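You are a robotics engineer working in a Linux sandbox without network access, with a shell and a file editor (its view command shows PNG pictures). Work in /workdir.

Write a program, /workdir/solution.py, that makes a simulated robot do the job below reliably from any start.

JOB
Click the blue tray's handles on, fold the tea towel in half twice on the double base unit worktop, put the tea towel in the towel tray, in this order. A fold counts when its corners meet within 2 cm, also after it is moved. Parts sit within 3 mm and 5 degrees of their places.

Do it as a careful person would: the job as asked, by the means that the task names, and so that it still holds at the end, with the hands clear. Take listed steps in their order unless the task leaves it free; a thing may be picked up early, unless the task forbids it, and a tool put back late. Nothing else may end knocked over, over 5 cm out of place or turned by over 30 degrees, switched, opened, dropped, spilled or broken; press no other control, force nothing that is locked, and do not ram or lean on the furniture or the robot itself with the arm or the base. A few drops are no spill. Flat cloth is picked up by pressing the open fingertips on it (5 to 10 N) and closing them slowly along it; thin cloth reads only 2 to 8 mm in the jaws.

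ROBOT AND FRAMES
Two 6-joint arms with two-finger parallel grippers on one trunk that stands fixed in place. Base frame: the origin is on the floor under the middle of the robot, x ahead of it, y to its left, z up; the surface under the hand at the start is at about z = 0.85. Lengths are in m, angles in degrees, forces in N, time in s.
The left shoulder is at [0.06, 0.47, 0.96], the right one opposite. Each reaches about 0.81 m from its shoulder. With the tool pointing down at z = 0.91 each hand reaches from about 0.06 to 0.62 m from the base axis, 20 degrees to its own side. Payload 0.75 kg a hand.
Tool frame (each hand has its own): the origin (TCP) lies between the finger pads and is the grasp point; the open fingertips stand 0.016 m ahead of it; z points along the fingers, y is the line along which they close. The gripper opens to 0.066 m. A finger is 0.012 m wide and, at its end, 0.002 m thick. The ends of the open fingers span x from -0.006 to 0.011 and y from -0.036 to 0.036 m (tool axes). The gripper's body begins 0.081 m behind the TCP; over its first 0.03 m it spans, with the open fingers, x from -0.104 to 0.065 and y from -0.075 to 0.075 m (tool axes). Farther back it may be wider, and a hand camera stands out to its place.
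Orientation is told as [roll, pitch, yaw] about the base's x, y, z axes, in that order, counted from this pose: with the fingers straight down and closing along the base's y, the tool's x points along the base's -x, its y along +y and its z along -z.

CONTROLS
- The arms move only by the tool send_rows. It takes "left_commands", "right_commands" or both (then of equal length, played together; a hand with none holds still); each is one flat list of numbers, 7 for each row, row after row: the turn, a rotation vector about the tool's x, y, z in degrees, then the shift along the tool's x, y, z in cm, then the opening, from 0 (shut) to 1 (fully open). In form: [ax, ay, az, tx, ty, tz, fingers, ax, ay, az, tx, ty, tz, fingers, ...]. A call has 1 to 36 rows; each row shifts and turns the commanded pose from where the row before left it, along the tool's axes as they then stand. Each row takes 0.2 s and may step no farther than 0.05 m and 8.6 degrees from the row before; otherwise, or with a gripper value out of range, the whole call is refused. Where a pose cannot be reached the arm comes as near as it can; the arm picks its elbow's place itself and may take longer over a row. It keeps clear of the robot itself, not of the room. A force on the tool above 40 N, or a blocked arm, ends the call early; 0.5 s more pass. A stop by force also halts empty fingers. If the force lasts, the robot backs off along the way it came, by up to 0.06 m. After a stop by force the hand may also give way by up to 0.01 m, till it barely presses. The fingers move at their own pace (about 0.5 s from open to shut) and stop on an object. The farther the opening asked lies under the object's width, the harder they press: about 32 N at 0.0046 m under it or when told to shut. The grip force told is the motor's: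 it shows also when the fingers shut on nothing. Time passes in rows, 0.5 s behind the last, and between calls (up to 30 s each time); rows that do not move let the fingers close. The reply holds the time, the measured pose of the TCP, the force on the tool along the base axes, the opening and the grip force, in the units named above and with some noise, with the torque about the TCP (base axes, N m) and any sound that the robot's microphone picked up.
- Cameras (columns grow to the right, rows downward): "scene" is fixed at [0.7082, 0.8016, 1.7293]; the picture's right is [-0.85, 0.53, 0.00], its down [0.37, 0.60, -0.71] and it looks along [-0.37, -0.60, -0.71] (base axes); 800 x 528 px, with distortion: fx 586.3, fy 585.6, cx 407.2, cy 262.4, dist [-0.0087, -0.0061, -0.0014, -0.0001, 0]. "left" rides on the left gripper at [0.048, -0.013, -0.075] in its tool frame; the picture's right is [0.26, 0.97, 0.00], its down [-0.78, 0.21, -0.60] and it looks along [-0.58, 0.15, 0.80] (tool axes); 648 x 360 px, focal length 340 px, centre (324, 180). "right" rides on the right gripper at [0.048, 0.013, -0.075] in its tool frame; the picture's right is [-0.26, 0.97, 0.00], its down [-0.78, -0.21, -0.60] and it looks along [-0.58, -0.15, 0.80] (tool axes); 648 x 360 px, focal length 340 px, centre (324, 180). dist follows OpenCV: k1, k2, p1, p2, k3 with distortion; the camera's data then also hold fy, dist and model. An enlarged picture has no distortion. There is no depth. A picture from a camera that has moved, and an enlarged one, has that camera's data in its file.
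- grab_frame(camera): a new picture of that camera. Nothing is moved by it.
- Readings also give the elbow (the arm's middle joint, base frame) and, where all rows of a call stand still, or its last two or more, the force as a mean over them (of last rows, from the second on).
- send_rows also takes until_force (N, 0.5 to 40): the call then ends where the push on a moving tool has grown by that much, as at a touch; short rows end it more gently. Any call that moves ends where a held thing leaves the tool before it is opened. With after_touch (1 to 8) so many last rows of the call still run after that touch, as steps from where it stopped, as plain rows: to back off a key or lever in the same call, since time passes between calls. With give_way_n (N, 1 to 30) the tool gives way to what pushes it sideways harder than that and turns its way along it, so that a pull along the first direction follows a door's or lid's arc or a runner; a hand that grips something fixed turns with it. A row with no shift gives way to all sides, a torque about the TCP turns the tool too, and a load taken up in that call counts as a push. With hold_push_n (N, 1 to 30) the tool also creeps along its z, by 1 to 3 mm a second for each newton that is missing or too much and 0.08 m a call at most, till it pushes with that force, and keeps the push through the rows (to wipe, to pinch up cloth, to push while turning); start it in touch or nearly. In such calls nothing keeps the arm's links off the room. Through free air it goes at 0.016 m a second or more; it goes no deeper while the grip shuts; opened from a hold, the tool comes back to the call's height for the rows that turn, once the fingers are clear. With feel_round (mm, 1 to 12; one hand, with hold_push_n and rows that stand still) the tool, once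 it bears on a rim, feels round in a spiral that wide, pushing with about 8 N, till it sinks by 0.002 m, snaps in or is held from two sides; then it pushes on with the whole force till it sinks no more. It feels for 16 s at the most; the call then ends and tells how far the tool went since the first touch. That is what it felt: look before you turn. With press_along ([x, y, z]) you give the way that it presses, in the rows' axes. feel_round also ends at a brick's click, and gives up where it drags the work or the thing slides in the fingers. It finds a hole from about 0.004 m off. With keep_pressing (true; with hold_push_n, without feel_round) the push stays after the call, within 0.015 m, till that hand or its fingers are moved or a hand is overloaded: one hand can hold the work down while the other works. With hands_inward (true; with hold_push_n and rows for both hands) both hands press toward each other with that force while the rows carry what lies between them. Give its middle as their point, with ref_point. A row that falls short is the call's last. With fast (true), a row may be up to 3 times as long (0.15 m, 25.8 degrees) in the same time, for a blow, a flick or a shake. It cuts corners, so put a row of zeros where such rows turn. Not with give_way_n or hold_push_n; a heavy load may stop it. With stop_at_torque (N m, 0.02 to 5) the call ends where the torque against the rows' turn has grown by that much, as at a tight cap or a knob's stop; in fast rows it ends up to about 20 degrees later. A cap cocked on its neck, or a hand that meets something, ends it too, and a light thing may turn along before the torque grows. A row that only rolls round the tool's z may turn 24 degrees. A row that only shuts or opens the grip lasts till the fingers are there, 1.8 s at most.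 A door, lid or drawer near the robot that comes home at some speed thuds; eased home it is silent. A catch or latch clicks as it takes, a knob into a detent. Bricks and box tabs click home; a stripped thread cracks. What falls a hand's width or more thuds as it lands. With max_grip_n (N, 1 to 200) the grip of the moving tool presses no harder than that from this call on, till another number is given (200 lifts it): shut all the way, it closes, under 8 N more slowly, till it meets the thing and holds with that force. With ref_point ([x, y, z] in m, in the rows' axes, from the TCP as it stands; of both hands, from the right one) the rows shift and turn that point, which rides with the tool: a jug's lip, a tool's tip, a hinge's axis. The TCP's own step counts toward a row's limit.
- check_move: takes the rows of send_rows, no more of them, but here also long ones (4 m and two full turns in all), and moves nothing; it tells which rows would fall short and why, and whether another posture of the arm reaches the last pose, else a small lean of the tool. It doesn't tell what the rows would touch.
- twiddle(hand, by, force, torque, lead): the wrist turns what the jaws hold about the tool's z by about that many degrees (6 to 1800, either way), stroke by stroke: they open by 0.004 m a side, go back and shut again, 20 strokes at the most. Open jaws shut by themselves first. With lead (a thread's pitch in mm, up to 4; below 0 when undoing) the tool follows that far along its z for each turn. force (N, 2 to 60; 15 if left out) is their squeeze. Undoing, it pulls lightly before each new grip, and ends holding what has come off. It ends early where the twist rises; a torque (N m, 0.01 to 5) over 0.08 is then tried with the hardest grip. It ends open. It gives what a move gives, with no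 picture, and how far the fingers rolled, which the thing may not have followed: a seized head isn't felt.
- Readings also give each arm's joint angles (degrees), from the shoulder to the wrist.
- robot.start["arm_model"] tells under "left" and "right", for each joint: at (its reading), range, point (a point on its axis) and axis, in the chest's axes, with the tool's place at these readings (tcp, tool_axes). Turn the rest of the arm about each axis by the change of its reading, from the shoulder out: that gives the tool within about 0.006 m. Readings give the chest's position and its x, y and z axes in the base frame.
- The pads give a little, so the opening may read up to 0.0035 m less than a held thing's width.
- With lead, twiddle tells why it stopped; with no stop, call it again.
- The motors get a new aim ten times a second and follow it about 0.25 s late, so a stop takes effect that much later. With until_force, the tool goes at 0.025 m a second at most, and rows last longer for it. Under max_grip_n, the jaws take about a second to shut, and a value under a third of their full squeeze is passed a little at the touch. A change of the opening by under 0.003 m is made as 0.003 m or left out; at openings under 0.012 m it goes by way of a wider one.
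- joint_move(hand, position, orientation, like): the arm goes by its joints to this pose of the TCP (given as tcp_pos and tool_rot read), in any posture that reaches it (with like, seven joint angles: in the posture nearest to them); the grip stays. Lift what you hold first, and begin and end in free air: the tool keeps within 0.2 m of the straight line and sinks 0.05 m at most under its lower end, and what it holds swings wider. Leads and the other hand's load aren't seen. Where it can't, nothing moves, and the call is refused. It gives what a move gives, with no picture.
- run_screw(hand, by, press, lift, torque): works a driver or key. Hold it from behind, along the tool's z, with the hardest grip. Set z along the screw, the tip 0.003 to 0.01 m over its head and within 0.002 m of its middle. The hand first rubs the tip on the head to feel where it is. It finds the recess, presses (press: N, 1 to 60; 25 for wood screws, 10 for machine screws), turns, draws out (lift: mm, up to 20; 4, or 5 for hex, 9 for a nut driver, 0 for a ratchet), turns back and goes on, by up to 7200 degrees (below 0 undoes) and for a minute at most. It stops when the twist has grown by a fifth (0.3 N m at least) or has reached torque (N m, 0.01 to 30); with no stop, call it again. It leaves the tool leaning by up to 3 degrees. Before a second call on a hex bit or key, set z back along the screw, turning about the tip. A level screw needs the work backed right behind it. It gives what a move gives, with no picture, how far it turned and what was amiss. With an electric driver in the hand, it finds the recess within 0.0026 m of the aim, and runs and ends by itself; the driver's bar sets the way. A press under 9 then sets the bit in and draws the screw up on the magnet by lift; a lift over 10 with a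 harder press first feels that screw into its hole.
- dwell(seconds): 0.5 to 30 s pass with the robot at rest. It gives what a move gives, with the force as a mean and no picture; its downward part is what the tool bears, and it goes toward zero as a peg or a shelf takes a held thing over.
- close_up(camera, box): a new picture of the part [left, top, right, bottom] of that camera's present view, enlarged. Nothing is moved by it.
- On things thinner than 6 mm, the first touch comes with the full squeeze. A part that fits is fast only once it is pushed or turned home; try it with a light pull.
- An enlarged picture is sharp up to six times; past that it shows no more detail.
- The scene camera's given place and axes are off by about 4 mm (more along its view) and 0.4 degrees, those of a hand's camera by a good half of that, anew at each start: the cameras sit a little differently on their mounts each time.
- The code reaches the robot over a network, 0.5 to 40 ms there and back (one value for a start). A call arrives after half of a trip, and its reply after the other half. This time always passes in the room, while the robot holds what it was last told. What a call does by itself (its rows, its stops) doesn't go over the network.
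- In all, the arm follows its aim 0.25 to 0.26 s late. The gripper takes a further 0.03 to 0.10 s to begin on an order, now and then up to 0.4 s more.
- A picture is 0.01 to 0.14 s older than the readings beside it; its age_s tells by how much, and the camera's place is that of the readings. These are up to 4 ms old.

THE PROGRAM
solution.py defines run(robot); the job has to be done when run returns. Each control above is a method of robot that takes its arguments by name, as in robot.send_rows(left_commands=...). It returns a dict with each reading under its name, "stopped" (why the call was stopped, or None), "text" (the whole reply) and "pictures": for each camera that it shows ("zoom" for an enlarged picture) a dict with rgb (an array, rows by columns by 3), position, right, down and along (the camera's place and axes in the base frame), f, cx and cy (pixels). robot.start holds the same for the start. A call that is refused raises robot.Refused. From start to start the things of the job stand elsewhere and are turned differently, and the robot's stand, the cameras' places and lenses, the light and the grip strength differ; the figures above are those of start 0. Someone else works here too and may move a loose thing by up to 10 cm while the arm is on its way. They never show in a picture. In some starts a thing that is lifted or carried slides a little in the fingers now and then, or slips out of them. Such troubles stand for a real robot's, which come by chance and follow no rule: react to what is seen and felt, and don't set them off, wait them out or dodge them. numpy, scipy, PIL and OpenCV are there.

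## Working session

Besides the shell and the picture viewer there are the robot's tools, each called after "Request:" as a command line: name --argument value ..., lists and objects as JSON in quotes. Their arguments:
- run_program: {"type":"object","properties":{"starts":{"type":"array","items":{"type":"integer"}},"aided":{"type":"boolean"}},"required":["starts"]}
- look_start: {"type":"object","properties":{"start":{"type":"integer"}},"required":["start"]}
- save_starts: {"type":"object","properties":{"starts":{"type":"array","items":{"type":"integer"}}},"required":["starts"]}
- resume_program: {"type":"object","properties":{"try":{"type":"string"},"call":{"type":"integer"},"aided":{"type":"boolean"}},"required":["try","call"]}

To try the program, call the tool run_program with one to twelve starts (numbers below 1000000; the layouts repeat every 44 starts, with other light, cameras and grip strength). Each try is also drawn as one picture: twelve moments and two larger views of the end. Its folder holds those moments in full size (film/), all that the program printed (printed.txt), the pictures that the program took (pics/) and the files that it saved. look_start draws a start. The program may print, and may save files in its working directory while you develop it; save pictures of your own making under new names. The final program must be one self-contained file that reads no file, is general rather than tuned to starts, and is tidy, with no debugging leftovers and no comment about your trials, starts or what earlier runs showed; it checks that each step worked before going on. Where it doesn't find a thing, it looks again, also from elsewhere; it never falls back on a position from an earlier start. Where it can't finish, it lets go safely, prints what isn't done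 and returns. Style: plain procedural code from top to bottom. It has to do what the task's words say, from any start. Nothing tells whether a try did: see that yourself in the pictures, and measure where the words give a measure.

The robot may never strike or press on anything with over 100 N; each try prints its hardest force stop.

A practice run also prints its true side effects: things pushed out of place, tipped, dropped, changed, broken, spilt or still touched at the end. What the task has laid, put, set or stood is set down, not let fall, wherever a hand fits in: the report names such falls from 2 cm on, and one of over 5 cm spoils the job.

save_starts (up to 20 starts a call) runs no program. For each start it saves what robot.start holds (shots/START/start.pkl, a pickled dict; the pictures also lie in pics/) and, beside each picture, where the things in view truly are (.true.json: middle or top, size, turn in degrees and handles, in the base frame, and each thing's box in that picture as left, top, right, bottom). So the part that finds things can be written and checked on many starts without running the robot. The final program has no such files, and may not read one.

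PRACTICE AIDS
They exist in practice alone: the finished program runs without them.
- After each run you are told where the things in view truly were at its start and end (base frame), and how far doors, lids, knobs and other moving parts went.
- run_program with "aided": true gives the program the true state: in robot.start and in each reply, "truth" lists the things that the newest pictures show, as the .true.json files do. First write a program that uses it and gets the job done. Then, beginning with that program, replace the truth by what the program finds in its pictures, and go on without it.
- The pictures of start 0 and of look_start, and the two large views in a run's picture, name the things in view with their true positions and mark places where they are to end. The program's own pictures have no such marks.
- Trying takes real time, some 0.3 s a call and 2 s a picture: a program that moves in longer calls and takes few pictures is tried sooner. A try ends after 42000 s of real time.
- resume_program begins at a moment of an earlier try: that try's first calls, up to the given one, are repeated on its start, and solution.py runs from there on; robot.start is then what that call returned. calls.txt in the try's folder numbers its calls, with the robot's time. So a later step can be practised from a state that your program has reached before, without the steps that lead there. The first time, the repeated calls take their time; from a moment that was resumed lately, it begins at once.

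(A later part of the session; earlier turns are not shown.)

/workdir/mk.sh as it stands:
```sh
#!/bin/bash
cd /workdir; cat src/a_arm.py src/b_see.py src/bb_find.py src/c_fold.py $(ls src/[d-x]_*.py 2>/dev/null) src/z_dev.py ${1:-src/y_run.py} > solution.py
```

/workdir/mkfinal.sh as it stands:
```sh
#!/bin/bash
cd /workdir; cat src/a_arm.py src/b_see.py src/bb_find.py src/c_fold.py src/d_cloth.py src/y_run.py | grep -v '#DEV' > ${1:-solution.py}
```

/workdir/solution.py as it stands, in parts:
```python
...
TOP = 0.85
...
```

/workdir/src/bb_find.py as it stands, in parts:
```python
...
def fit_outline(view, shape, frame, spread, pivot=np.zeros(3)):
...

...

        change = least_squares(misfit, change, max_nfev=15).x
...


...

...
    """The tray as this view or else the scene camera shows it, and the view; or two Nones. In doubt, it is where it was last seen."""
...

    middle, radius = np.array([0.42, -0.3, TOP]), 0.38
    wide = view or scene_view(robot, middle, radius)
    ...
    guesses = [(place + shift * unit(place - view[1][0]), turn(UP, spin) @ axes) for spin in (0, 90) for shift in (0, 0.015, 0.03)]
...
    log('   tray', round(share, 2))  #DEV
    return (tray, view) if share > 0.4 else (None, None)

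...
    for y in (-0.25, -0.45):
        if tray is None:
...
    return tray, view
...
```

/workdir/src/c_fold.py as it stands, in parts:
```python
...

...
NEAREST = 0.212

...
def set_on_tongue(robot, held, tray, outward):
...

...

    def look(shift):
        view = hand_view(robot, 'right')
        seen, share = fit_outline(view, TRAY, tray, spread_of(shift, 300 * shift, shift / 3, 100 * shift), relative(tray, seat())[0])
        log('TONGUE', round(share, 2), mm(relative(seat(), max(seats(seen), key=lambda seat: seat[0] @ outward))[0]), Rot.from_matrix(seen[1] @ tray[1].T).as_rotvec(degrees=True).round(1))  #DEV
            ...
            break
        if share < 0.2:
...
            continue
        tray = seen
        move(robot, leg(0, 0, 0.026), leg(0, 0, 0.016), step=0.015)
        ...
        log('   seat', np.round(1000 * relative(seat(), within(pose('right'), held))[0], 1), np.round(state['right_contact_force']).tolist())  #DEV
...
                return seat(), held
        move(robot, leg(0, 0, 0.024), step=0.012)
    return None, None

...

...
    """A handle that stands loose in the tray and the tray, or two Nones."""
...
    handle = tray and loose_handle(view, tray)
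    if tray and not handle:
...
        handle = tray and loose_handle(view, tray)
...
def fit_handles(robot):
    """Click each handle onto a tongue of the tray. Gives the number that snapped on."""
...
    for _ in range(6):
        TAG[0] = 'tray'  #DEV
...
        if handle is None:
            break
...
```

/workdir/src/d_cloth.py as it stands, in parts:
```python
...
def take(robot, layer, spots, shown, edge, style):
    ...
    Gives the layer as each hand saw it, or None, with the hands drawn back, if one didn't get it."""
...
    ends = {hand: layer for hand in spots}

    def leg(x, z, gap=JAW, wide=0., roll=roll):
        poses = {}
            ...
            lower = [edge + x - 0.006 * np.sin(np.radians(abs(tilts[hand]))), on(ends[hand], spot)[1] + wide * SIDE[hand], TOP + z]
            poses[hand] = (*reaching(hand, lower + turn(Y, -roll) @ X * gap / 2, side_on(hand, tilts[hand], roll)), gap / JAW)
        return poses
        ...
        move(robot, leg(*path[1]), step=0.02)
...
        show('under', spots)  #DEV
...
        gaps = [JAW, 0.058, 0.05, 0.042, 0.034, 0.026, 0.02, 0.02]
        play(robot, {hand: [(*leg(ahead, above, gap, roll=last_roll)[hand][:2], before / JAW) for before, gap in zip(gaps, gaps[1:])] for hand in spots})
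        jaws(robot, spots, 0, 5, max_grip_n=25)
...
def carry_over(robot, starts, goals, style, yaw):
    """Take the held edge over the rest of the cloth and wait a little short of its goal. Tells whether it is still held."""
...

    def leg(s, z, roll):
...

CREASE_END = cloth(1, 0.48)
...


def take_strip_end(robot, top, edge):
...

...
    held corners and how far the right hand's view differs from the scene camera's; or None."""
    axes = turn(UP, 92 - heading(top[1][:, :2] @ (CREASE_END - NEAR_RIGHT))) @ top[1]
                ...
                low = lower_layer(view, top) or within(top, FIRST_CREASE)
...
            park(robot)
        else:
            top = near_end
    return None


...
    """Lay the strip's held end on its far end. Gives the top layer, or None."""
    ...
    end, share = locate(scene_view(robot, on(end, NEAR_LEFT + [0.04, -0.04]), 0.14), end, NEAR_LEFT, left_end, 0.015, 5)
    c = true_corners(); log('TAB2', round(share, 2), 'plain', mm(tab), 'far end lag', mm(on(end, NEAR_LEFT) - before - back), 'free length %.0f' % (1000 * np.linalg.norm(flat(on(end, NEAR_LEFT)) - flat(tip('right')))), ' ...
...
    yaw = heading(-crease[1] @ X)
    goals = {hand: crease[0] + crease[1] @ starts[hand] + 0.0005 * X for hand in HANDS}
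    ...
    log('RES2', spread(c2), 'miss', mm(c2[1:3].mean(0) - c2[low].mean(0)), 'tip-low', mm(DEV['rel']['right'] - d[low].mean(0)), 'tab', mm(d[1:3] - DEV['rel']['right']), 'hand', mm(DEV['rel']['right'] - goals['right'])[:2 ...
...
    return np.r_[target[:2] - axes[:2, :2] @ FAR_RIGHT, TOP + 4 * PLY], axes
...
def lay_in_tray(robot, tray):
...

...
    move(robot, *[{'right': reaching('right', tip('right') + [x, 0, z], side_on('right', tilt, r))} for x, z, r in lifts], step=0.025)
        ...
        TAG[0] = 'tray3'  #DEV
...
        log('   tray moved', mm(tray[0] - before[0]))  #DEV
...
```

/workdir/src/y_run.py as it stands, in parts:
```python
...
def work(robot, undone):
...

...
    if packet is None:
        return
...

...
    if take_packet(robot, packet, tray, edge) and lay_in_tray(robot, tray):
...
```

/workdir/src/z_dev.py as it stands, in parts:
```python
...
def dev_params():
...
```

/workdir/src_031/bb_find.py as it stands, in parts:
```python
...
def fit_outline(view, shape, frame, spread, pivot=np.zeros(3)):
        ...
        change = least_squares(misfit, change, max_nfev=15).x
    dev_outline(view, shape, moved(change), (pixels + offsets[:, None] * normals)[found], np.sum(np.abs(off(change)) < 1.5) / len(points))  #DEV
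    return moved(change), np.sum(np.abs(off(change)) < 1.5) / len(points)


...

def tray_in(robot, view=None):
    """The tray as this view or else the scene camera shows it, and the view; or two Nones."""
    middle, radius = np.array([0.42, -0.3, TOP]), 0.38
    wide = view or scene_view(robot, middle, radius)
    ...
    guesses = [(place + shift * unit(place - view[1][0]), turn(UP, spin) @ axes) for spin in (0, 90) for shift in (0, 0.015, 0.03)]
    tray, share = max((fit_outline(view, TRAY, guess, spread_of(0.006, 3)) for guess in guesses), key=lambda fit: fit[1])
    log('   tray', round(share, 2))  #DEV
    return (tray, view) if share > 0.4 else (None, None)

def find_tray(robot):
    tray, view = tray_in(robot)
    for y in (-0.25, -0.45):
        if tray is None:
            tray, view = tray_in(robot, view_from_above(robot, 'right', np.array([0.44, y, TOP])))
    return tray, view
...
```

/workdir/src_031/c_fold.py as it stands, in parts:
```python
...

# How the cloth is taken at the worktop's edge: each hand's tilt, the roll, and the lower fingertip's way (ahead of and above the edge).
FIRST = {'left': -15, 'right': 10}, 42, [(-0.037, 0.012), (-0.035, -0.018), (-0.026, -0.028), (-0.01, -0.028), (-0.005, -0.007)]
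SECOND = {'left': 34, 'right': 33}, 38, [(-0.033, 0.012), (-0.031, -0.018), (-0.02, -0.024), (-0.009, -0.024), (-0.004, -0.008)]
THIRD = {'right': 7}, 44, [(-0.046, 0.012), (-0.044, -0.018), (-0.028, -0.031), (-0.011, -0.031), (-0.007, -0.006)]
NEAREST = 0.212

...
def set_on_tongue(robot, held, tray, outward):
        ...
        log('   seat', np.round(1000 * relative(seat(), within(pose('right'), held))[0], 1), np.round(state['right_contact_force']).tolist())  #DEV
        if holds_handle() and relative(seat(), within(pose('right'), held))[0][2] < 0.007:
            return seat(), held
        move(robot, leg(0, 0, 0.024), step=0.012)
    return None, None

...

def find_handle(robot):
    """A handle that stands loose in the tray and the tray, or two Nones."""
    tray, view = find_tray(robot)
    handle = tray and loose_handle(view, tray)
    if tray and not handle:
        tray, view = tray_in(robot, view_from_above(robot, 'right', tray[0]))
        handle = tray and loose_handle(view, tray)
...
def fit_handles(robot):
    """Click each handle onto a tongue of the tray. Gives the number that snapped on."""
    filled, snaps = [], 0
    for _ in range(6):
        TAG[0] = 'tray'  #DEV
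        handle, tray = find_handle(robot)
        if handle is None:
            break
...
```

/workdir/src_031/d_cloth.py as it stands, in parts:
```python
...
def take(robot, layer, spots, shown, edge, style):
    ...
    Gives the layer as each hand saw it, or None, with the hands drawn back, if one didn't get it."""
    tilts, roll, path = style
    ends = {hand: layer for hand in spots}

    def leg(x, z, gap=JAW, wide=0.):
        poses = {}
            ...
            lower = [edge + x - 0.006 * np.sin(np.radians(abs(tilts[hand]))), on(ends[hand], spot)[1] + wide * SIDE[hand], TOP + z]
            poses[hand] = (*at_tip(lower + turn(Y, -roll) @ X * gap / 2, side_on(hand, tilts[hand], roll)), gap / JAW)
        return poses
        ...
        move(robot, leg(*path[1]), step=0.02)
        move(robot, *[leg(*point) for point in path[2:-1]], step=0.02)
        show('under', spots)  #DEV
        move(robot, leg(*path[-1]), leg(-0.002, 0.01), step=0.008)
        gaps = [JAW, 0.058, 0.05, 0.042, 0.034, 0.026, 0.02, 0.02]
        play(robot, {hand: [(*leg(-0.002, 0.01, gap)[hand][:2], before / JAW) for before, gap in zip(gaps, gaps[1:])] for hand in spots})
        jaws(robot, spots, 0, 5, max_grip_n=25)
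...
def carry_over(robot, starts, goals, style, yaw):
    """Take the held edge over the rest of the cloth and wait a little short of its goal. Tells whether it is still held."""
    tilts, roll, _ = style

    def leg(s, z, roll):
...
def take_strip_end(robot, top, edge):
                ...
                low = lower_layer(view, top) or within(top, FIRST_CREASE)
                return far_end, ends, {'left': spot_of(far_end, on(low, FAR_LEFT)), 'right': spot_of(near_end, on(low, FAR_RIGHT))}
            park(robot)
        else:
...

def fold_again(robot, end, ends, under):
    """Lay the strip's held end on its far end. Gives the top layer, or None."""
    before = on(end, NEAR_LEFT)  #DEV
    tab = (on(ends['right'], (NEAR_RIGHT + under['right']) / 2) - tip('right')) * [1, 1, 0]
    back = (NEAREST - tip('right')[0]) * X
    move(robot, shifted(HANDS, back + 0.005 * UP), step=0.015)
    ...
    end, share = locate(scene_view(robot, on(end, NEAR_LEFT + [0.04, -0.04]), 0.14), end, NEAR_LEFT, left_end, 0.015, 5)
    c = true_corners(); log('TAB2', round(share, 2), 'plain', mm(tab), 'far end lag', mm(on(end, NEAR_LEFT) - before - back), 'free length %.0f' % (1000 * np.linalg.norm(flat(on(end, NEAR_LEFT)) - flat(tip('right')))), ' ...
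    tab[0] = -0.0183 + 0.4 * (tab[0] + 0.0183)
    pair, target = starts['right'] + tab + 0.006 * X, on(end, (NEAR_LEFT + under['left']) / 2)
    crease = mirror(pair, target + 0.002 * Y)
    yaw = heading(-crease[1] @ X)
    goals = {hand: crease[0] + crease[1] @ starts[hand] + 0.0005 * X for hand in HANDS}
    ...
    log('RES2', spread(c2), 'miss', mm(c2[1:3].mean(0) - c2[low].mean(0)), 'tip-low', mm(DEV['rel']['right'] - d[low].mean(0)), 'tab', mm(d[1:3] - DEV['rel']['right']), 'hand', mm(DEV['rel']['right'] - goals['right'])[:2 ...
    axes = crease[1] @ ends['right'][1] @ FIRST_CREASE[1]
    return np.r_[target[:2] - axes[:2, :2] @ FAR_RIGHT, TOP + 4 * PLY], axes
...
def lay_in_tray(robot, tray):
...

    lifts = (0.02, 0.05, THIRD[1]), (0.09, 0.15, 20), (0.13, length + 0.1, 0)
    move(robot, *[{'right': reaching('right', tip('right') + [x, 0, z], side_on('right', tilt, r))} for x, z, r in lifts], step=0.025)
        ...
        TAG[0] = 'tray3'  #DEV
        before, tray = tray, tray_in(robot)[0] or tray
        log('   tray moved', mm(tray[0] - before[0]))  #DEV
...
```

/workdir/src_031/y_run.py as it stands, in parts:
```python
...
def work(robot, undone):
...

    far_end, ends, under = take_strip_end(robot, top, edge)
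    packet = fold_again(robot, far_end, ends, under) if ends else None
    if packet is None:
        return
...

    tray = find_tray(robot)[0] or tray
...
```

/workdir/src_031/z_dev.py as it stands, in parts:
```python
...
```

```bash
cd /workdir && cp src_031/d_cloth.py src/d_cloth.py && python - <<'E'
def sub(p,pairs):
    s=open(p).read()
    for a,b in pairs:
        assert s.count(a)==1,(p,a,s.count(a))
        s=s.replace(a,b)
    open(p,'w').write(s)
sub('src/c_fold.py',[
("""# How the cloth is taken at the worktop's edge: each hand's tilt, the roll, and the lower fingertip's way (ahead of and above the edge).
FIRST = {'left': -15, 'right': 10}, 42, [(-0.037, 0.012), (-0.035, -0.018), (-0.026, -0.028), (-0.01, -0.028), (-0.005, -0.007)]
SECOND = {'left': 34, 'right': 33}, 38, [(-0.033, 0.012), (-0.031, -0.018), (-0.02, -0.024), (-0.009, -0.024), (-0.004, -0.008)]
THIRD = {'right': 7}, 44, [(-0.046, 0.012), (-0.044, -0.018), (-0.028, -0.031), (-0.011, -0.031), (-0.007, -0.006)]
""","""# How the cloth is taken at the worktop's edge: each hand's tilt, the roll, the lower fingertip's way (ahead of and above the edge),
# and that fingertip's place and the roll at which the jaws shut. The folded towel is gripped bent up as far as it will be when it
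# is laid down, since its layers shift on one another with the bend.
FIRST = {'left': -15, 'right': 10}, 42, [(-0.037, 0.012), (-0.035, -0.018), (-0.026, -0.028), (-0.01, -0.028), (-0.005, -0.007)], (-0.002, 0.01, 42)
SECOND = {'left': 34, 'right': 33}, 38, [(-0.033, 0.012), (-0.031, -0.018), (-0.02, -0.024), (-0.009, -0.024), (-0.004, -0.008)], (-0.002, 0.01, 38)
THIRD = {'right': 7}, 44, [(-0.046, 0.012), (-0.044, -0.018), (-0.028, -0.031), (-0.011, -0.031), (-0.007, -0.006), (-0.002, 0.01)], [0.002, 0.013, 12]
"""),
("""        if share < 0.2:
            tray = tray_in(robot)[0] or tray
            continue
""","""        if share < 0.2:
            tray = tray_in(robot, tray)[0] or tray
            continue
"""),
("""        if holds_handle() and relative(seat(), within(pose('right'), held))[0][2] < 0.007:
            return seat(), held
        move(robot, leg(0, 0, 0.024), step=0.012)
""","""        if holds_handle() and height() < 0.007:
            move(robot, leg(0, 0, 0, 10), step=0.005, touching=True)
            log('   borne %.1f' % (1000 * height()))  #DEV
            if height() > -0.0045 or 'snap' in ' '.join(heard):
                return seat(), held
        move(robot, leg(0, 0, 0.024), step=0.012)
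"""),
("""    def look(shift):
        view = hand_view(robot, 'right')
""","""    def height():
        return relative(seat(), within(pose('right'), held))[0][2]

    def look(shift):
        view = hand_view(robot, 'right')
"""),
("""def find_handle(robot):
    \"\"\"A handle that stands loose in the tray and the tray, or two Nones.\"\"\"
    tray, view = find_tray(robot)
""","""def find_handle(robot, last):
    \"\"\"A handle that stands loose in the tray and the tray, or two Nones.\"\"\"
    tray, view = find_tray(robot, last)
"""),
("tray, view = tray_in(robot, view_from_above(robot, 'right', tray[0]))","tray, view = tray_in(robot, tray, view_from_above(robot, 'right', tray[0]))"),
("    filled, snaps = [], 0\n","    filled, snaps, tray = [], 0, None\n"),
("handle, tray = find_handle(robot)\n","handle, tray = find_handle(robot, tray)\n"),
])
sub('src/bb_find.py',[
("""    dev_outline(view, shape, moved(change), (pixels + offsets[:, None] * normals)[found], np.sum(np.abs(off(change)) < 1.5) / len(points))  #DEV
    return moved(change), np.sum(np.abs(off(change)) < 1.5) / len(points)
""","""    share = np.sum(np.abs(off(change)) < (3 if shape is TRAY else 1.5)) / len(points)
    dev_outline(view, shape, moved(change), (pixels + offsets[:, None] * normals)[found], share)  #DEV
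    return moved(change), share
"""),
("""def tray_in(robot, view=None):
    \"\"\"The tray as this view or else the scene camera shows it, and the view; or two Nones.\"\"\"
    middle""","""def tray_in(robot, last, view=None):
    \"\"\"The tray as this view or else the scene camera shows it, and the view; or two Nones. In doubt, it is where it was last seen.\"\"\"
    def merit(fit):
        tray, share = fit
        blue = blue_or_grey(view, tray[0], 0.2)[drawn(view, placed(TRAY, tray), tray[0], 0.2) > 0].mean()
        return share + blue + (0.15 if last and np.linalg.norm(tray[0] - last[0]) < 0.006 else 0)

    middle"""),
("""    tray, share = max((fit_outline(view, TRAY, guess, spread_of(0.006, 3)) for guess in guesses), key=lambda fit: fit[1])
""","""    tray, share = max((fit_outline(view, TRAY, guess, spread_of(0.006, 3)) for guess in guesses + ([last] if last else [])), key=merit)
"""),
("""def find_tray(robot):
    tray, view = tray_in(robot)
""","""def find_tray(robot, last=None):
    tray, view = tray_in(robot, last)
"""),
("tray, view = tray_in(robot, view_from_above(robot, 'right', np.array([0.44, y, TOP])))","tray, view = tray_in(robot, last, view_from_above(robot, 'right', np.array([0.44, y, TOP])))"),
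])
sub('src/d_cloth.py',[
("    tilts, roll, path = style\n","    tilts, roll, path, (ahead, above, last_roll) = style\n"),
("def leg(x, z, gap=JAW, wide=0.):","def leg(x, z, gap=JAW, wide=0., roll=roll):"),
("poses[hand] = (*at_tip(lower + turn(Y, -roll) @ X * gap / 2,","poses[hand] = (*reaching(hand, lower + turn(Y, -roll) @ X * gap / 2,"),
("""        move(robot, *[leg(*point) for point in path[2:-1]], step=0.02)
        show('under', spots)  #DEV
        move(robot, leg(*path[-1]), leg(-0.002, 0.01), step=0.008)
""","""        move(robot, *[leg(*point) for point in path[2:4]], step=0.02)
        show('under', spots)  #DEV
        move(robot, *[leg(*point) for point in path[4:]], leg(ahead, above, roll=last_roll), step=0.008)
        show('lifted', spots)  #DEV
"""),
("(*leg(-0.002, 0.01, gap)[hand][:2]","(*leg(ahead, above, gap, roll=last_roll)[hand][:2]"),
("    tilts, roll, _ = style\n","    tilts, roll = style[:2]\n"),
("""    Gives the strip's far end, its near end as each hand saw it and the spots that lie over the lower corners; or three Nones.\"\"\"""",
"""    Gives the strip's far end, the spot of it that lies over the lower corner, the way from the right fingertips to the middle of the
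    held corners and how far the right hand's view differs from the scene camera's; or None.\"\"\""""),
("""                return far_end, ends, {'left': spot_of(far_end, on(low, FAR_LEFT)), 'right': spot_of(near_end, on(low, FAR_RIGHT))}
""","""                pair = (NEAR_RIGHT + spot_of(near_end, on(low, FAR_RIGHT))) / 2
                return far_end, spot_of(far_end, on(low, FAR_LEFT)), on(ends['right'], pair) - tip('right'), on(ends['right'], pair) - on(near_end, pair)
"""),
("""            top = near_end
    return None, None, None
""","""            top = near_end
    return None
"""),
("def fold_again(robot, end, ends, under):","def fold_again(robot, end, under, tab, drift):"),
("""    tab = (on(ends['right'], (NEAR_RIGHT + under['right']) / 2) - tip('right')) * [1, 1, 0]
""",""),
("mm(on(end, under['left']) - c[3])[:2])  #DEV","mm(on(end, under) - c[3])[:2], 'drift', mm(drift))  #DEV"),
("""    tab[0] = -0.0183 + 0.4 * (tab[0] + 0.0183)
    pair, target = starts['right'] + tab + 0.006 * X, on(end, (NEAR_LEFT + under['left']) / 2)
    crease = mirror(pair, target + 0.002 * Y)
""","""    pair, target = flat(starts['right'] + TAB + (tab - TAB) * [0.4, 0.6, 0] + 0.006 * X), on(end, (NEAR_LEFT + under) / 2)
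    crease = mirror(pair, flat(target + drift * [0.5, 1, 0] + 0.002 * Y))
"""),
("CREASE_END = cloth(1, 0.48)\n","CREASE_END = cloth(1, 0.48)\n# The usual way from the right fingertips to the held corners; it changes less in the grip than the view before it tells.\nTAB = np.array([-0.0183, -0.017, 0])\n"),
("axes = crease[1] @ ends['right'][1] @ FIRST_CREASE[1]","axes = crease[1] @ end[1] @ FIRST_CREASE[1]"),
("lifts = (0.02, 0.05, THIRD[1]), (0.09, 0.15, 20), (0.13, length + 0.1, 0)","lifts = (0.02, 0.05, THIRD[3][2]), (0.09, 0.15, 10), (0.13, length + 0.1, 0)"),
("before, tray = tray, tray_in(robot)[0] or tray","before, tray = tray, tray_in(robot, tray)[0] or tray"),
])
sub('src/y_run.py',[
("""    far_end, ends, under = take_strip_end(robot, top, edge)
    packet = fold_again(robot, far_end, ends, under) if ends else None
""","""    held = take_strip_end(robot, top, edge)
    packet = held and fold_again(robot, *held)
"""),
("tray = find_tray(robot)[0] or tray","tray = find_tray(robot, tray)[0] or tray"),
])
sub('src/z_dev.py',[("    log('start')","    THIRD[3][:] = [(0.002, 0.013, 12), (0.001, 0.014, 22)][variant() % 2]\n    log('start', THIRD[3])")])
E
./mk.sh; grep -n "def mirror" -A4 solution.py; cat dry.py | head -70
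```

```text
1097:def mirror(a, b):
1098-    """The reflection that lays a on b."""
1099-    n = unit(b - a)
1100-    return n * (n @ (a + b)), np.eye(3) - 2 * np.outer(n, n)
1101-
"""Kinematic dry run: no physics, checks reach, row limits and clearances."""
import pickle,sys,os,json,numpy as np,importlib,traceback
from scipy.spatial.transform import Rotation as Rot
from scipy.spatial import cKDTree
import lay
class Refused(Exception): pass
def inverse(S,h,p,R,q):
    q,read,J=S.follow(h,np.array(q,float),(p,R));lim=np.array(S.state['arm_model'][h]['range'])
    if np.linalg.norm(read[0]-p)>1e-3 or (q<lim[:,0]-1e-6).any() or (q>lim[:,1]+1e-6).any(): return None
    return q
def grid(*r,s=0.012): return np.stack(np.meshgrid(*[np.linspace(a,b,max(2,int((b-a)/s)+1)) for a,b in r]),-1).reshape(-1,3)
BODY=np.vstack([grid((-.025,.025),(-.075,.075),(-.115,-.081)),grid((.02,.065),(-.03,.03),(-.11,-.065)),grid((-.112,-.03),(-.04,.04),(-.135,-.08)),grid((-.035,.035),(-.035,.035),(-.24,-.11))])
def cloud(p,R,g):
    f=[[x*(1 if z>-.02 else 2),s*(g*.033+(0.003 if z>-0.01 else 0.015)),z] for s in(1,-1) for x in(-.006,.011) for z in np.linspace(-.08,.0155,9)]
    return np.vstack([BODY,f])@R.T+p
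class Dry:
    Refused=Refused
    def __init__(s,start,S):
        os.chdir('/workdir');s.S=S;s.start=pickle.load(open(f'/workdir/shots/{start%44}/start.pkl','rb'));s.T=lay.things(start%44)
        s.start['truth']=list(v for k,v in s.T.items() if k!='handles')+list(s.T.get('handles',{}).values())
        s.r={k:v for k,v in s.start.items() if k not in('pictures',)};s.r['stopped']=None;s.r['text']='';s.n=0;s.g={'left':1,'right':1};s.worst={};s.true={}
        w=np.array(s.T['double base unit worktop']['top']);s.w=w
        s.bowl=w[:2]+[-0.168,0.205];s.caddy=w[:2]+[0.132,0.195];s.roll=w[:2]+[0.252,-0.035];s.kettle=w[:2]+[0.112,-0.535]
        t=s.T['towel tray'];s.tray=np.array(t['centre']),S.turn(S.UP,t['yaw'])
    def note(s,kind,d,lim):
        if d<lim:
            k=(kind,s.where)
            s.worst[k]=min(s.worst.get(k,9),d)
    def send_rows(s,**k):
        S=s.S;s.n+=1;s.r['text']='heard: snap' if s.n%7==0 else ''
        s.where='#%d '%s.n+'/'.join('%s:%d'%(f.name,f.lineno) for f in traceback.extract_stack() if f.filename.endswith('solution.py') and f.name not in('send','play','move','run','jaws','work')) or 'run'
        cur={h:[np.array(s.r[h+'_tcp_pos']),Rot.from_euler('xyz',s.r[h+'_tool_rot'],degrees=True).as_matrix()@S.DOWN,np.array(s.r[h+'_joint angles'])] for h in S.HANDS}
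        rows={h:np.reshape(k[h+'_commands'],(-1,7)) for h in S.HANDS if h+'_commands' in k};n=len(list(rows.values())[0]);assert n<=36
        for i in range(n):
            for h in rows:
                row=rows[h][i];p,R,q=cur[h]
                if np.linalg.norm(row[:3])>8.6 or np.linalg.norm(row[3:6])>5 or not 0<=row[6]<=1: print('ROW LIMIT',s.where,h,row)
                p=p+R@row[3:6]/100
                if 'feel_edge' in s.where and p[2]<0.86 and p[0]>s.w[0]-0.35-0.011: s.lag=p[0]-(s.w[0]-0.35-0.011)
                else: s.lag=0
                R=R@Rot.from_rotvec(row[:3],degrees=True).as_matrix();s.g[h]=row[6]
                q2=inverse(S,h,p,R,q)
                if q2 is None or q2[3]>168: s.note('UNREACHABLE '+h,-1,0)
                else: s.note('singular '+h,(abs(q2[5])-8)/1000,0.011);q=q2
                cur[h]=[p,R,q]
                if os.environ.get('Q') and os.environ['Q'] in s.where and h==os.environ.get('QH','left') and i%2==0: print(s.where,i,np.round(p,3),np.round(q[[0,1,3,4,5,6]]).astype(int))
            C={h:cloud(*cur[h][:2],s.g[h]) for h in S.HANDS}
            s.note('hands',cKDTree(C['left']).query(C['right'])[0].min(),0.02)
            for h in rows:
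                c=C[h]
                for name,ctr,r,top in(('bowl',s.bowl,0.125,0.974),('caddy',s.caddy,0.12,1.045),('roll',s.roll,0.06,1.08),('kettle',s.kettle,0.072,1.07)):
                    rr=r if name!='bowl' else 0.125*np.sqrt(np.clip(0.25+0.75*(c[:,2]-0.85)/0.124,0.01,1))
                    s.note(name+' '+h,np.maximum(np.linalg.norm(c[:,:2]-ctr,axis=1)-rr,c[:,2]-top).min(),0.02)
                if 'handle' not in s.where or 'park' in s.where:
                    if 'lay_in' in s.where: c=c[:len(BODY)]
                    l=(c-s.tray[0])@s.tray[1];s.note('tray '+h,np.minimum(np.max([np.abs(l[:,0])-.118,np.abs(l[:,1])-.105,c[:,2]-.89],0),np.max([np.abs(l[:,0])-.138,np.abs(l[:,1])-.03,c[:,2]-.937],0)).min(),0.02)
                b=c[:len(BODY)];s.note('top '+h,np.maximum(b[:,2]-0.85,s.w[0]-0.35-b[:,0]).min(),0.015)
        if str(s.n) in os.environ.get('DRAW','').split(','):
            import cv2
            im=np.full((600,900,3),255,np.uint8);px=lambda p:(int(450-p[1]*1000),int(750-p[0]*1000))
            cv2.circle(im,px(s.bowl),125,(0,0,0));cv2.line(im,px([s.w[0]-.35,1]),px([s.w[0]-.35,-1]),(0,0,0))
            for a,b in((.118,.105),(.138,.03)): cv2.polylines(im,[np.array([px(s.tray[0]+s.tray[1]@[i*a,j*b,0]) for i,j in((1,1),(1,-1),(-1,-1),(-1,1))])],True,(255,0,0))
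            for h in S.HANDS:
                for p in sorted(C[h],key=lambda p:-p[2]):
                    t=np.clip((p[2]-.85)/.2,0,1);cv2.circle(im,px(p),2,(int(200*t),int(200*t),255) if h=='left' else (int(200*t),160,int(200*t)),-1)
            cv2.putText(im,s.where,(5,20),0,.6,(0,0,0));cv2.imwrite('/workdir/v/dry%d.png'%s.n,im)
        for h in rows:
            p,R,q=cur[h];s.r[h+'_tcp_pos']=list(p);s.r[h+'_tool_rot']=list(Rot.from_matrix(R@S.DOWN).as_euler('xyz',degrees=True));s.r[h+'_joint angles']=list(q);s.r[h+'_grip_width']=max(0.019 if 'handle' in s.where or 'click' in s.where else 0.002,s.g[h]*0.066);s.true[h]=list(p)
        s.r['time']+=0.5+0.2*n
        if s.lag:
```

```bash
cd /workdir; ls; wc -l src/*; cat mk.sh mkfinal.sh; cat src/a_arm.py
```

```text
cal1.py
cal2.py
cal3.pkl
cal3.py
cal4.py
cal5.py
clr.py
dec.py
dev.py
dry.py
dry2.py
ex.sh
exp.py
exp016.py
exp2.py
exph.py
f-01_start.jpg
fing.py
fr.py
fr2.py
fr3.py
head.py
ik.py
kp.py
lay.py
lg.sh
lib0.py
lib1.py
lib2.py
mk.sh
mkfinal.sh
mkres.sh
mont.py
ov1.py
pics
pj.py
pk.py
pp.txt
rect.py
reg.py
reg2.py
reg3.py
res2.py
res3.py
res4.py
res5.py
res6.py
runs
see2.py
shots
sing.py
solution.py
sp.py
src
src_021
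src_022
src_024
src_025
src_028
src_031
start0
stiff.py
summ.py
t_cal.py
t_e2.py
t_e3.py
t_edge.py
t_find.py
t_find2.py
t_h.py
t_h2.py
t_l2.py
t_land.py
t_park.py
t_rep.py
t_tab.py
t_tray.py
t_tray2.py
t_under.py
tab.py
tmpl.py
tmpl2.py
tmpl3.py
v
vis.py
  266 src/a_arm.py
  227 src/b_see.py
  257 src/bb_find.py
  257 src/c_fold.py
  360 src/d_cloth.py
   48 src/y_run.py
   57 src/z_dev.py
 1472 total
#!/bin/bash
cd /workdir; cat src/a_arm.py src/b_see.py src/bb_find.py src/c_fold.py $(ls src/[d-x]_*.py 2>/dev/null) src/z_dev.py ${1:-src/y_run.py} > solution.py
#!/bin/bash
cd /workdir; cat src/a_arm.py src/b_see.py src/bb_find.py src/c_fold.py src/d_cloth.py src/y_run.py | grep -v '#DEV' > ${1:-solution.py}
import re

import cv2
import numpy as np
from scipy.interpolate import CubicSpline
from scipy.ndimage import map_coordinates
from scipy.optimize import least_squares
from scipy.spatial.transform import Rotation as Rot

HANDS = ('left', 'right')
SIDE = {'left': 1, 'right': -1}
TOP = 0.85
X, Y, UP = np.eye(3)
DOWN = np.diag([-1., 1., -1.])
TIP = np.array([0.004, 0., 0.0155])
FINGER_EDGE = 0.0085
JAW = 0.066
SHOULDER = {'left': np.array([0.06, 0.47, 0.96]), 'right': np.array([0.06, -0.47, 0.96])}
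REACH = 0.575
MOVING = [0, 1, 3, 4, 5, 6]
STIFF = np.array([200., 330., 250., 60., 80., 20.])
FRICTION = np.radians([0.18, 0.42, 0.38, 0.18, 0.22, 0.28])
# How far the joints' zeros, the arm's foot and the tool may be from what the readings assume.
DOUBT = np.r_[np.radians([1, 0.8, 0.8, 2.2, 1.5, 2]), 0.012, 0.012, 0.003, 0.001, 0.001, 0.004, 0.005, 0.005, 0.005]

state, aim, wanted, opening, drag, droop, flaws, mount = {}, {}, {}, {}, {}, {}, {}, {}
heard = []


# ---------------------------------------------------------------- geometry

def turn(axis, degrees):
    return Rot.from_rotvec(np.asarray(axis, float) * np.radians(degrees)).as_matrix()


def angle(A, B):
    return np.degrees(Rot.from_matrix(A.T @ B).magnitude())


def unit(v):
    v = v * [1, 1, 0]
    return v / np.linalg.norm(v)


def flat(p):
    return np.r_[p[:2], TOP]


def heading(v):
    return np.degrees(np.arctan2(v[1], v[0]))


def way(degrees):
    return turn(UP, degrees)[:, 0]


def wrap(degrees, period=360):
    return (degrees + period / 2) % period - period / 2


def lean(yaw, tilt):
    """Tool axes with level jaws, the fingers tilted from straight down toward the heading yaw."""
    return turn(UP, yaw) @ turn(Y, -tilt) @ DOWN


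def twist(start, end):
    return np.r_[end[0] - start[0], Rot.from_matrix(end[1] @ start[1].T).as_rotvec()]


def twisted(start, by):
    return start[0] + by[:3], Rot.from_rotvec(by[3:]).as_matrix() @ start[1]


def within(frame, inner):
    return frame[0] + frame[1] @ inner[0], frame[1] @ inner[1]


def relative(frame, outer):
    return frame[1].T @ (outer[0] - frame[0]), frame[1].T @ outer[1]


def inverse(frame):
    return relative(frame, (np.zeros(3), np.eye(3)))


def at_tip(point, R):
    return np.asarray(point, float) - R @ TIP, R


# ---------------------------------------------------------------- arms

def begin(robot):
    state.update(robot.start)
    for hand in HANDS:
        drag[hand], droop[hand], flaws[hand] = np.zeros(6), np.zeros(6), np.zeros(len(DOUBT))
        aim[hand] = wanted[hand] = reading(hand)
        opening[hand] = min(1., width(hand) / JAW + 0.01)
        mount[hand] = relative(reading(hand), eye(state['pictures'][hand]))


def width(hand):
    return state[hand + '_grip_width']


def joints(hand):
    return np.array(state[hand + '_joint angles'], float)


def reading(hand):
    return np.array(state[hand + '_tcp_pos']), Rot.from_euler('xyz', state[hand + '_tool_rot'], degrees=True).as_matrix() @ DOWN


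def forward(hand, q):
    """The tool's pose as it would be read at these joint angles, and the Jacobian."""
    model = state['arm_model'][hand]
    R, t, axes = np.eye(3), np.zeros(3), []
    for a, p, q0, qi in zip(np.array(model['axis']), np.array(model['point']), model['at'], q):
        if a.any():
            a = a / np.linalg.norm(a)
            axes.append((R @ a, R @ p + t))
            Ri = turn(a, qi - q0)
            t, R = t + R @ (p - Ri @ p), R @ Ri
    P = R @ model['tcp'] + t
    J = np.array([np.r_[np.cross(a, P - p), a] for a, p in axes]).T
    return (P + state['chest position'], R @ np.array(model['tool_axes']).T), J


def effects(read, J):
    """How each of the arm's flaws shifts and turns the tool."""
    return np.hstack([J, np.eye(6, 3), np.kron(np.eye(2), read[1])])


def pose(hand):
    """Where the tool truly is."""
    return twisted(reading(hand), effects(*forward(hand, joints(hand))) @ flaws[hand])


def tip(hand):
    p, R = pose(hand)
    return p + R @ TIP


def reaching(hand, point, R):
    """The pose with the fingertips at the point, leaning outward as far as the arm's length asks."""
    shoulder = SHOULDER[hand] + flaws[hand][6:9]
    axis = unit(np.cross(point - shoulder, UP))
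    leaning = Rot.from_rotvec(np.outer(np.radians(np.arange(0, 60, 0.25)), axis)).as_matrix() @ R
    fits = np.linalg.norm(point - (0.216 + flaws[hand][11]) * leaning[:, :, 2] - shoulder, axis=1) < REACH
    return at_tip(point, leaning[fits.argmax() if fits.any() else -1])


def follow(hand, q, goal):
    """The joint angles near q that truly put the tool at the goal, with the pose read there and the Jacobian."""
    q, weight = q.copy(), np.array([1, 1, 1, 0.2, 0.2, 0.2])
    for _ in range(30):
        read, J = forward(hand, q)
        miss, A = twist(twisted(read, effects(read, J) @ flaws[hand]), goal) * weight, J * weight[:, None]
        if np.linalg.norm(miss) < 3e-5:
            break
        step = np.linalg.solve(A.T @ A + 1e-4 * np.eye(6), A.T @ miss)
        q[MOVING] += np.degrees(step * min(1, 0.3 / np.abs(step).max()))
    return q, read, J


def pressed(hand, goal, force):
    """The goal that makes the soft arm press with this force."""
    J = forward(hand, joints(hand))[1]
    return twisted(goal, (J / STIFF) @ J[:3].T @ force)


def send(robot, aims, **options):
    """aims: for each hand one (place, axes, opening) a row. Gives the rows left behind one that fell short, else None."""
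    count = max(len(path) for path in aims.values())
    for first in range(0, count, 36):
        rows = {}
        for hand, path in aims.items():
            rows[hand + '_commands'] = numbers = []
            for i in range(first, min(count, first + 36)):
                p, R, g = path[min(i, len(path) - 1)]
                shift, spin = relative(aim[hand], (p, R))
                numbers += [float(v) for v in np.r_[Rot.from_matrix(spin).as_rotvec(degrees=True), shift * 100, g]]
                aim[hand], opening[hand] = (p, R), g
        state.update(robot.send_rows(**rows, **options))
        heard.extend(re.findall(r'heard: (.*)', state['text']))
        if 'heard' in state['text']: log('   SOUND', extra())  #DEV
        short = re.search(r'out of reach.*?row (\d+)', state['text'])
        if short or state['stopped']:
            log('   STOP', state['stopped'], '|', extra())  #DEV
            for hand in aims:
                aim[hand] = reading(hand)
            return count - first - int(short.group(1)) if short else 0
    return None


def rows_for(start, end, step, swing):
    return int(np.ceil(max(np.linalg.norm(end[0] - start[0]) / step, angle(start[1], end[1]) / swing, 1) - 1e-6))


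def between(start, end, count):
    by = twist(start, end)
    return [(*twisted(start, by * s), start[2] + (end[2] - start[2]) * s) for s in np.arange(1, count + 1) / count]


def led(hand, path, start):
    """The aims that take the hand along the path, leading by the joints' friction and the arm's droop."""
    q, last, aims = follow(hand, joints(hand), start)[0], aim[hand], []
    for p, R, g in path:
        before = q
        q, read, J = follow(hand, q, (p, R))
        drag[hand] = np.clip(drag[hand] + (q - before)[MOVING] / 0.1, -1, 1)
        ahead = twisted(read, droop[hand] + J @ (FRICTION * drag[hand]))
        aims += between((*last, g), (*ahead, g), rows_for(last, ahead, 0.049, 8.5))
        last = ahead
    return aims


def play(robot, paths, touching=False, **options):
    """Take the hands along their paths, going on past rows that fall short. Tells whether they got to the end."""
    for _ in range(5):
        left = send(robot, {hand: led(hand, path, wanted[hand] if touching else pose(hand)) for hand, path in paths.items()}, **options)
        for hand, path in paths.items():
            wanted[hand] = path[-1][:2] if left is None else pose(hand)
            if left is None and not touching:
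                droop[hand] = twist(reading(hand), aim[hand]) - forward(hand, joints(hand))[1] @ (FRICTION * drag[hand])
        if not left:
            return left is None
        paths = {hand: path[-left:] for hand, path in paths.items()}
    return False


def move(robot, *legs, step=0.036, **options):
    """Each leg gives, by hand, (place, axes) or (place, axes, opening); the hands go together."""
    hands = [hand for hand in HANDS if any(hand in leg for leg in legs)]
    paths = {hand: [(*wanted[hand], opening[hand])] for hand in hands}
    for leg in legs:
        ends = {hand: (*leg[hand], paths[hand][-1][2])[:3] if hand in leg else paths[hand][-1] for hand in hands}
        count = max(rows_for(paths[hand][-1], ends[hand], step, 6.8) for hand in hands)
        for hand in hands:
            paths[hand] += between(paths[hand][-1], ends[hand], count)
    return play(robot, {hand: path[1:] for hand, path in paths.items()}, **options)


def jaws(robot, hands, gap, rows=3, **options):
    send(robot, {hand: [(*aim[hand], gap / JAW)] * rows for hand in hands}, **options)


def shifted(hands, by):
    return {hand: reaching(hand, wanted[hand][0] + wanted[hand][1] @ TIP + by, wanted[hand][1]) for hand in hands}


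def park(robot):
    """Raise both hands and draw them back out of the scene camera's view of the work."""
    high = {hand: reaching(hand, np.r_[tip(hand)[:2], max(tip(hand)[2], TOP + 0.17)], wanted[hand][1]) for hand in HANDS}
    move(robot, high, {'left': at_tip([0.2, 0.27, 1.08], lean(-50, 0)), 'right': at_tip([0.2, -0.65, 1.06], lean(-50, 0))})


def let_go(robot):
    """Set down on the worktop whatever the hands hold, and take them away."""
    for hand in HANDS:
        aim[hand], wanted[hand] = reading(hand), pose(hand)
    holding = [hand for hand in HANDS if opening[hand] < 0.1 and width(hand) > 0.0006]
    if holding:
        move(robot, shifted(holding, max(0, 0.34 - tip(holding[0])[0]) * (X + 0.3 * UP)))
        move(robot, shifted(holding, (TOP + 0.012 - tip(holding[0])[2]) * UP), until_force=8)
        jaws(robot, holding, 0.03)
    park(robot)
```

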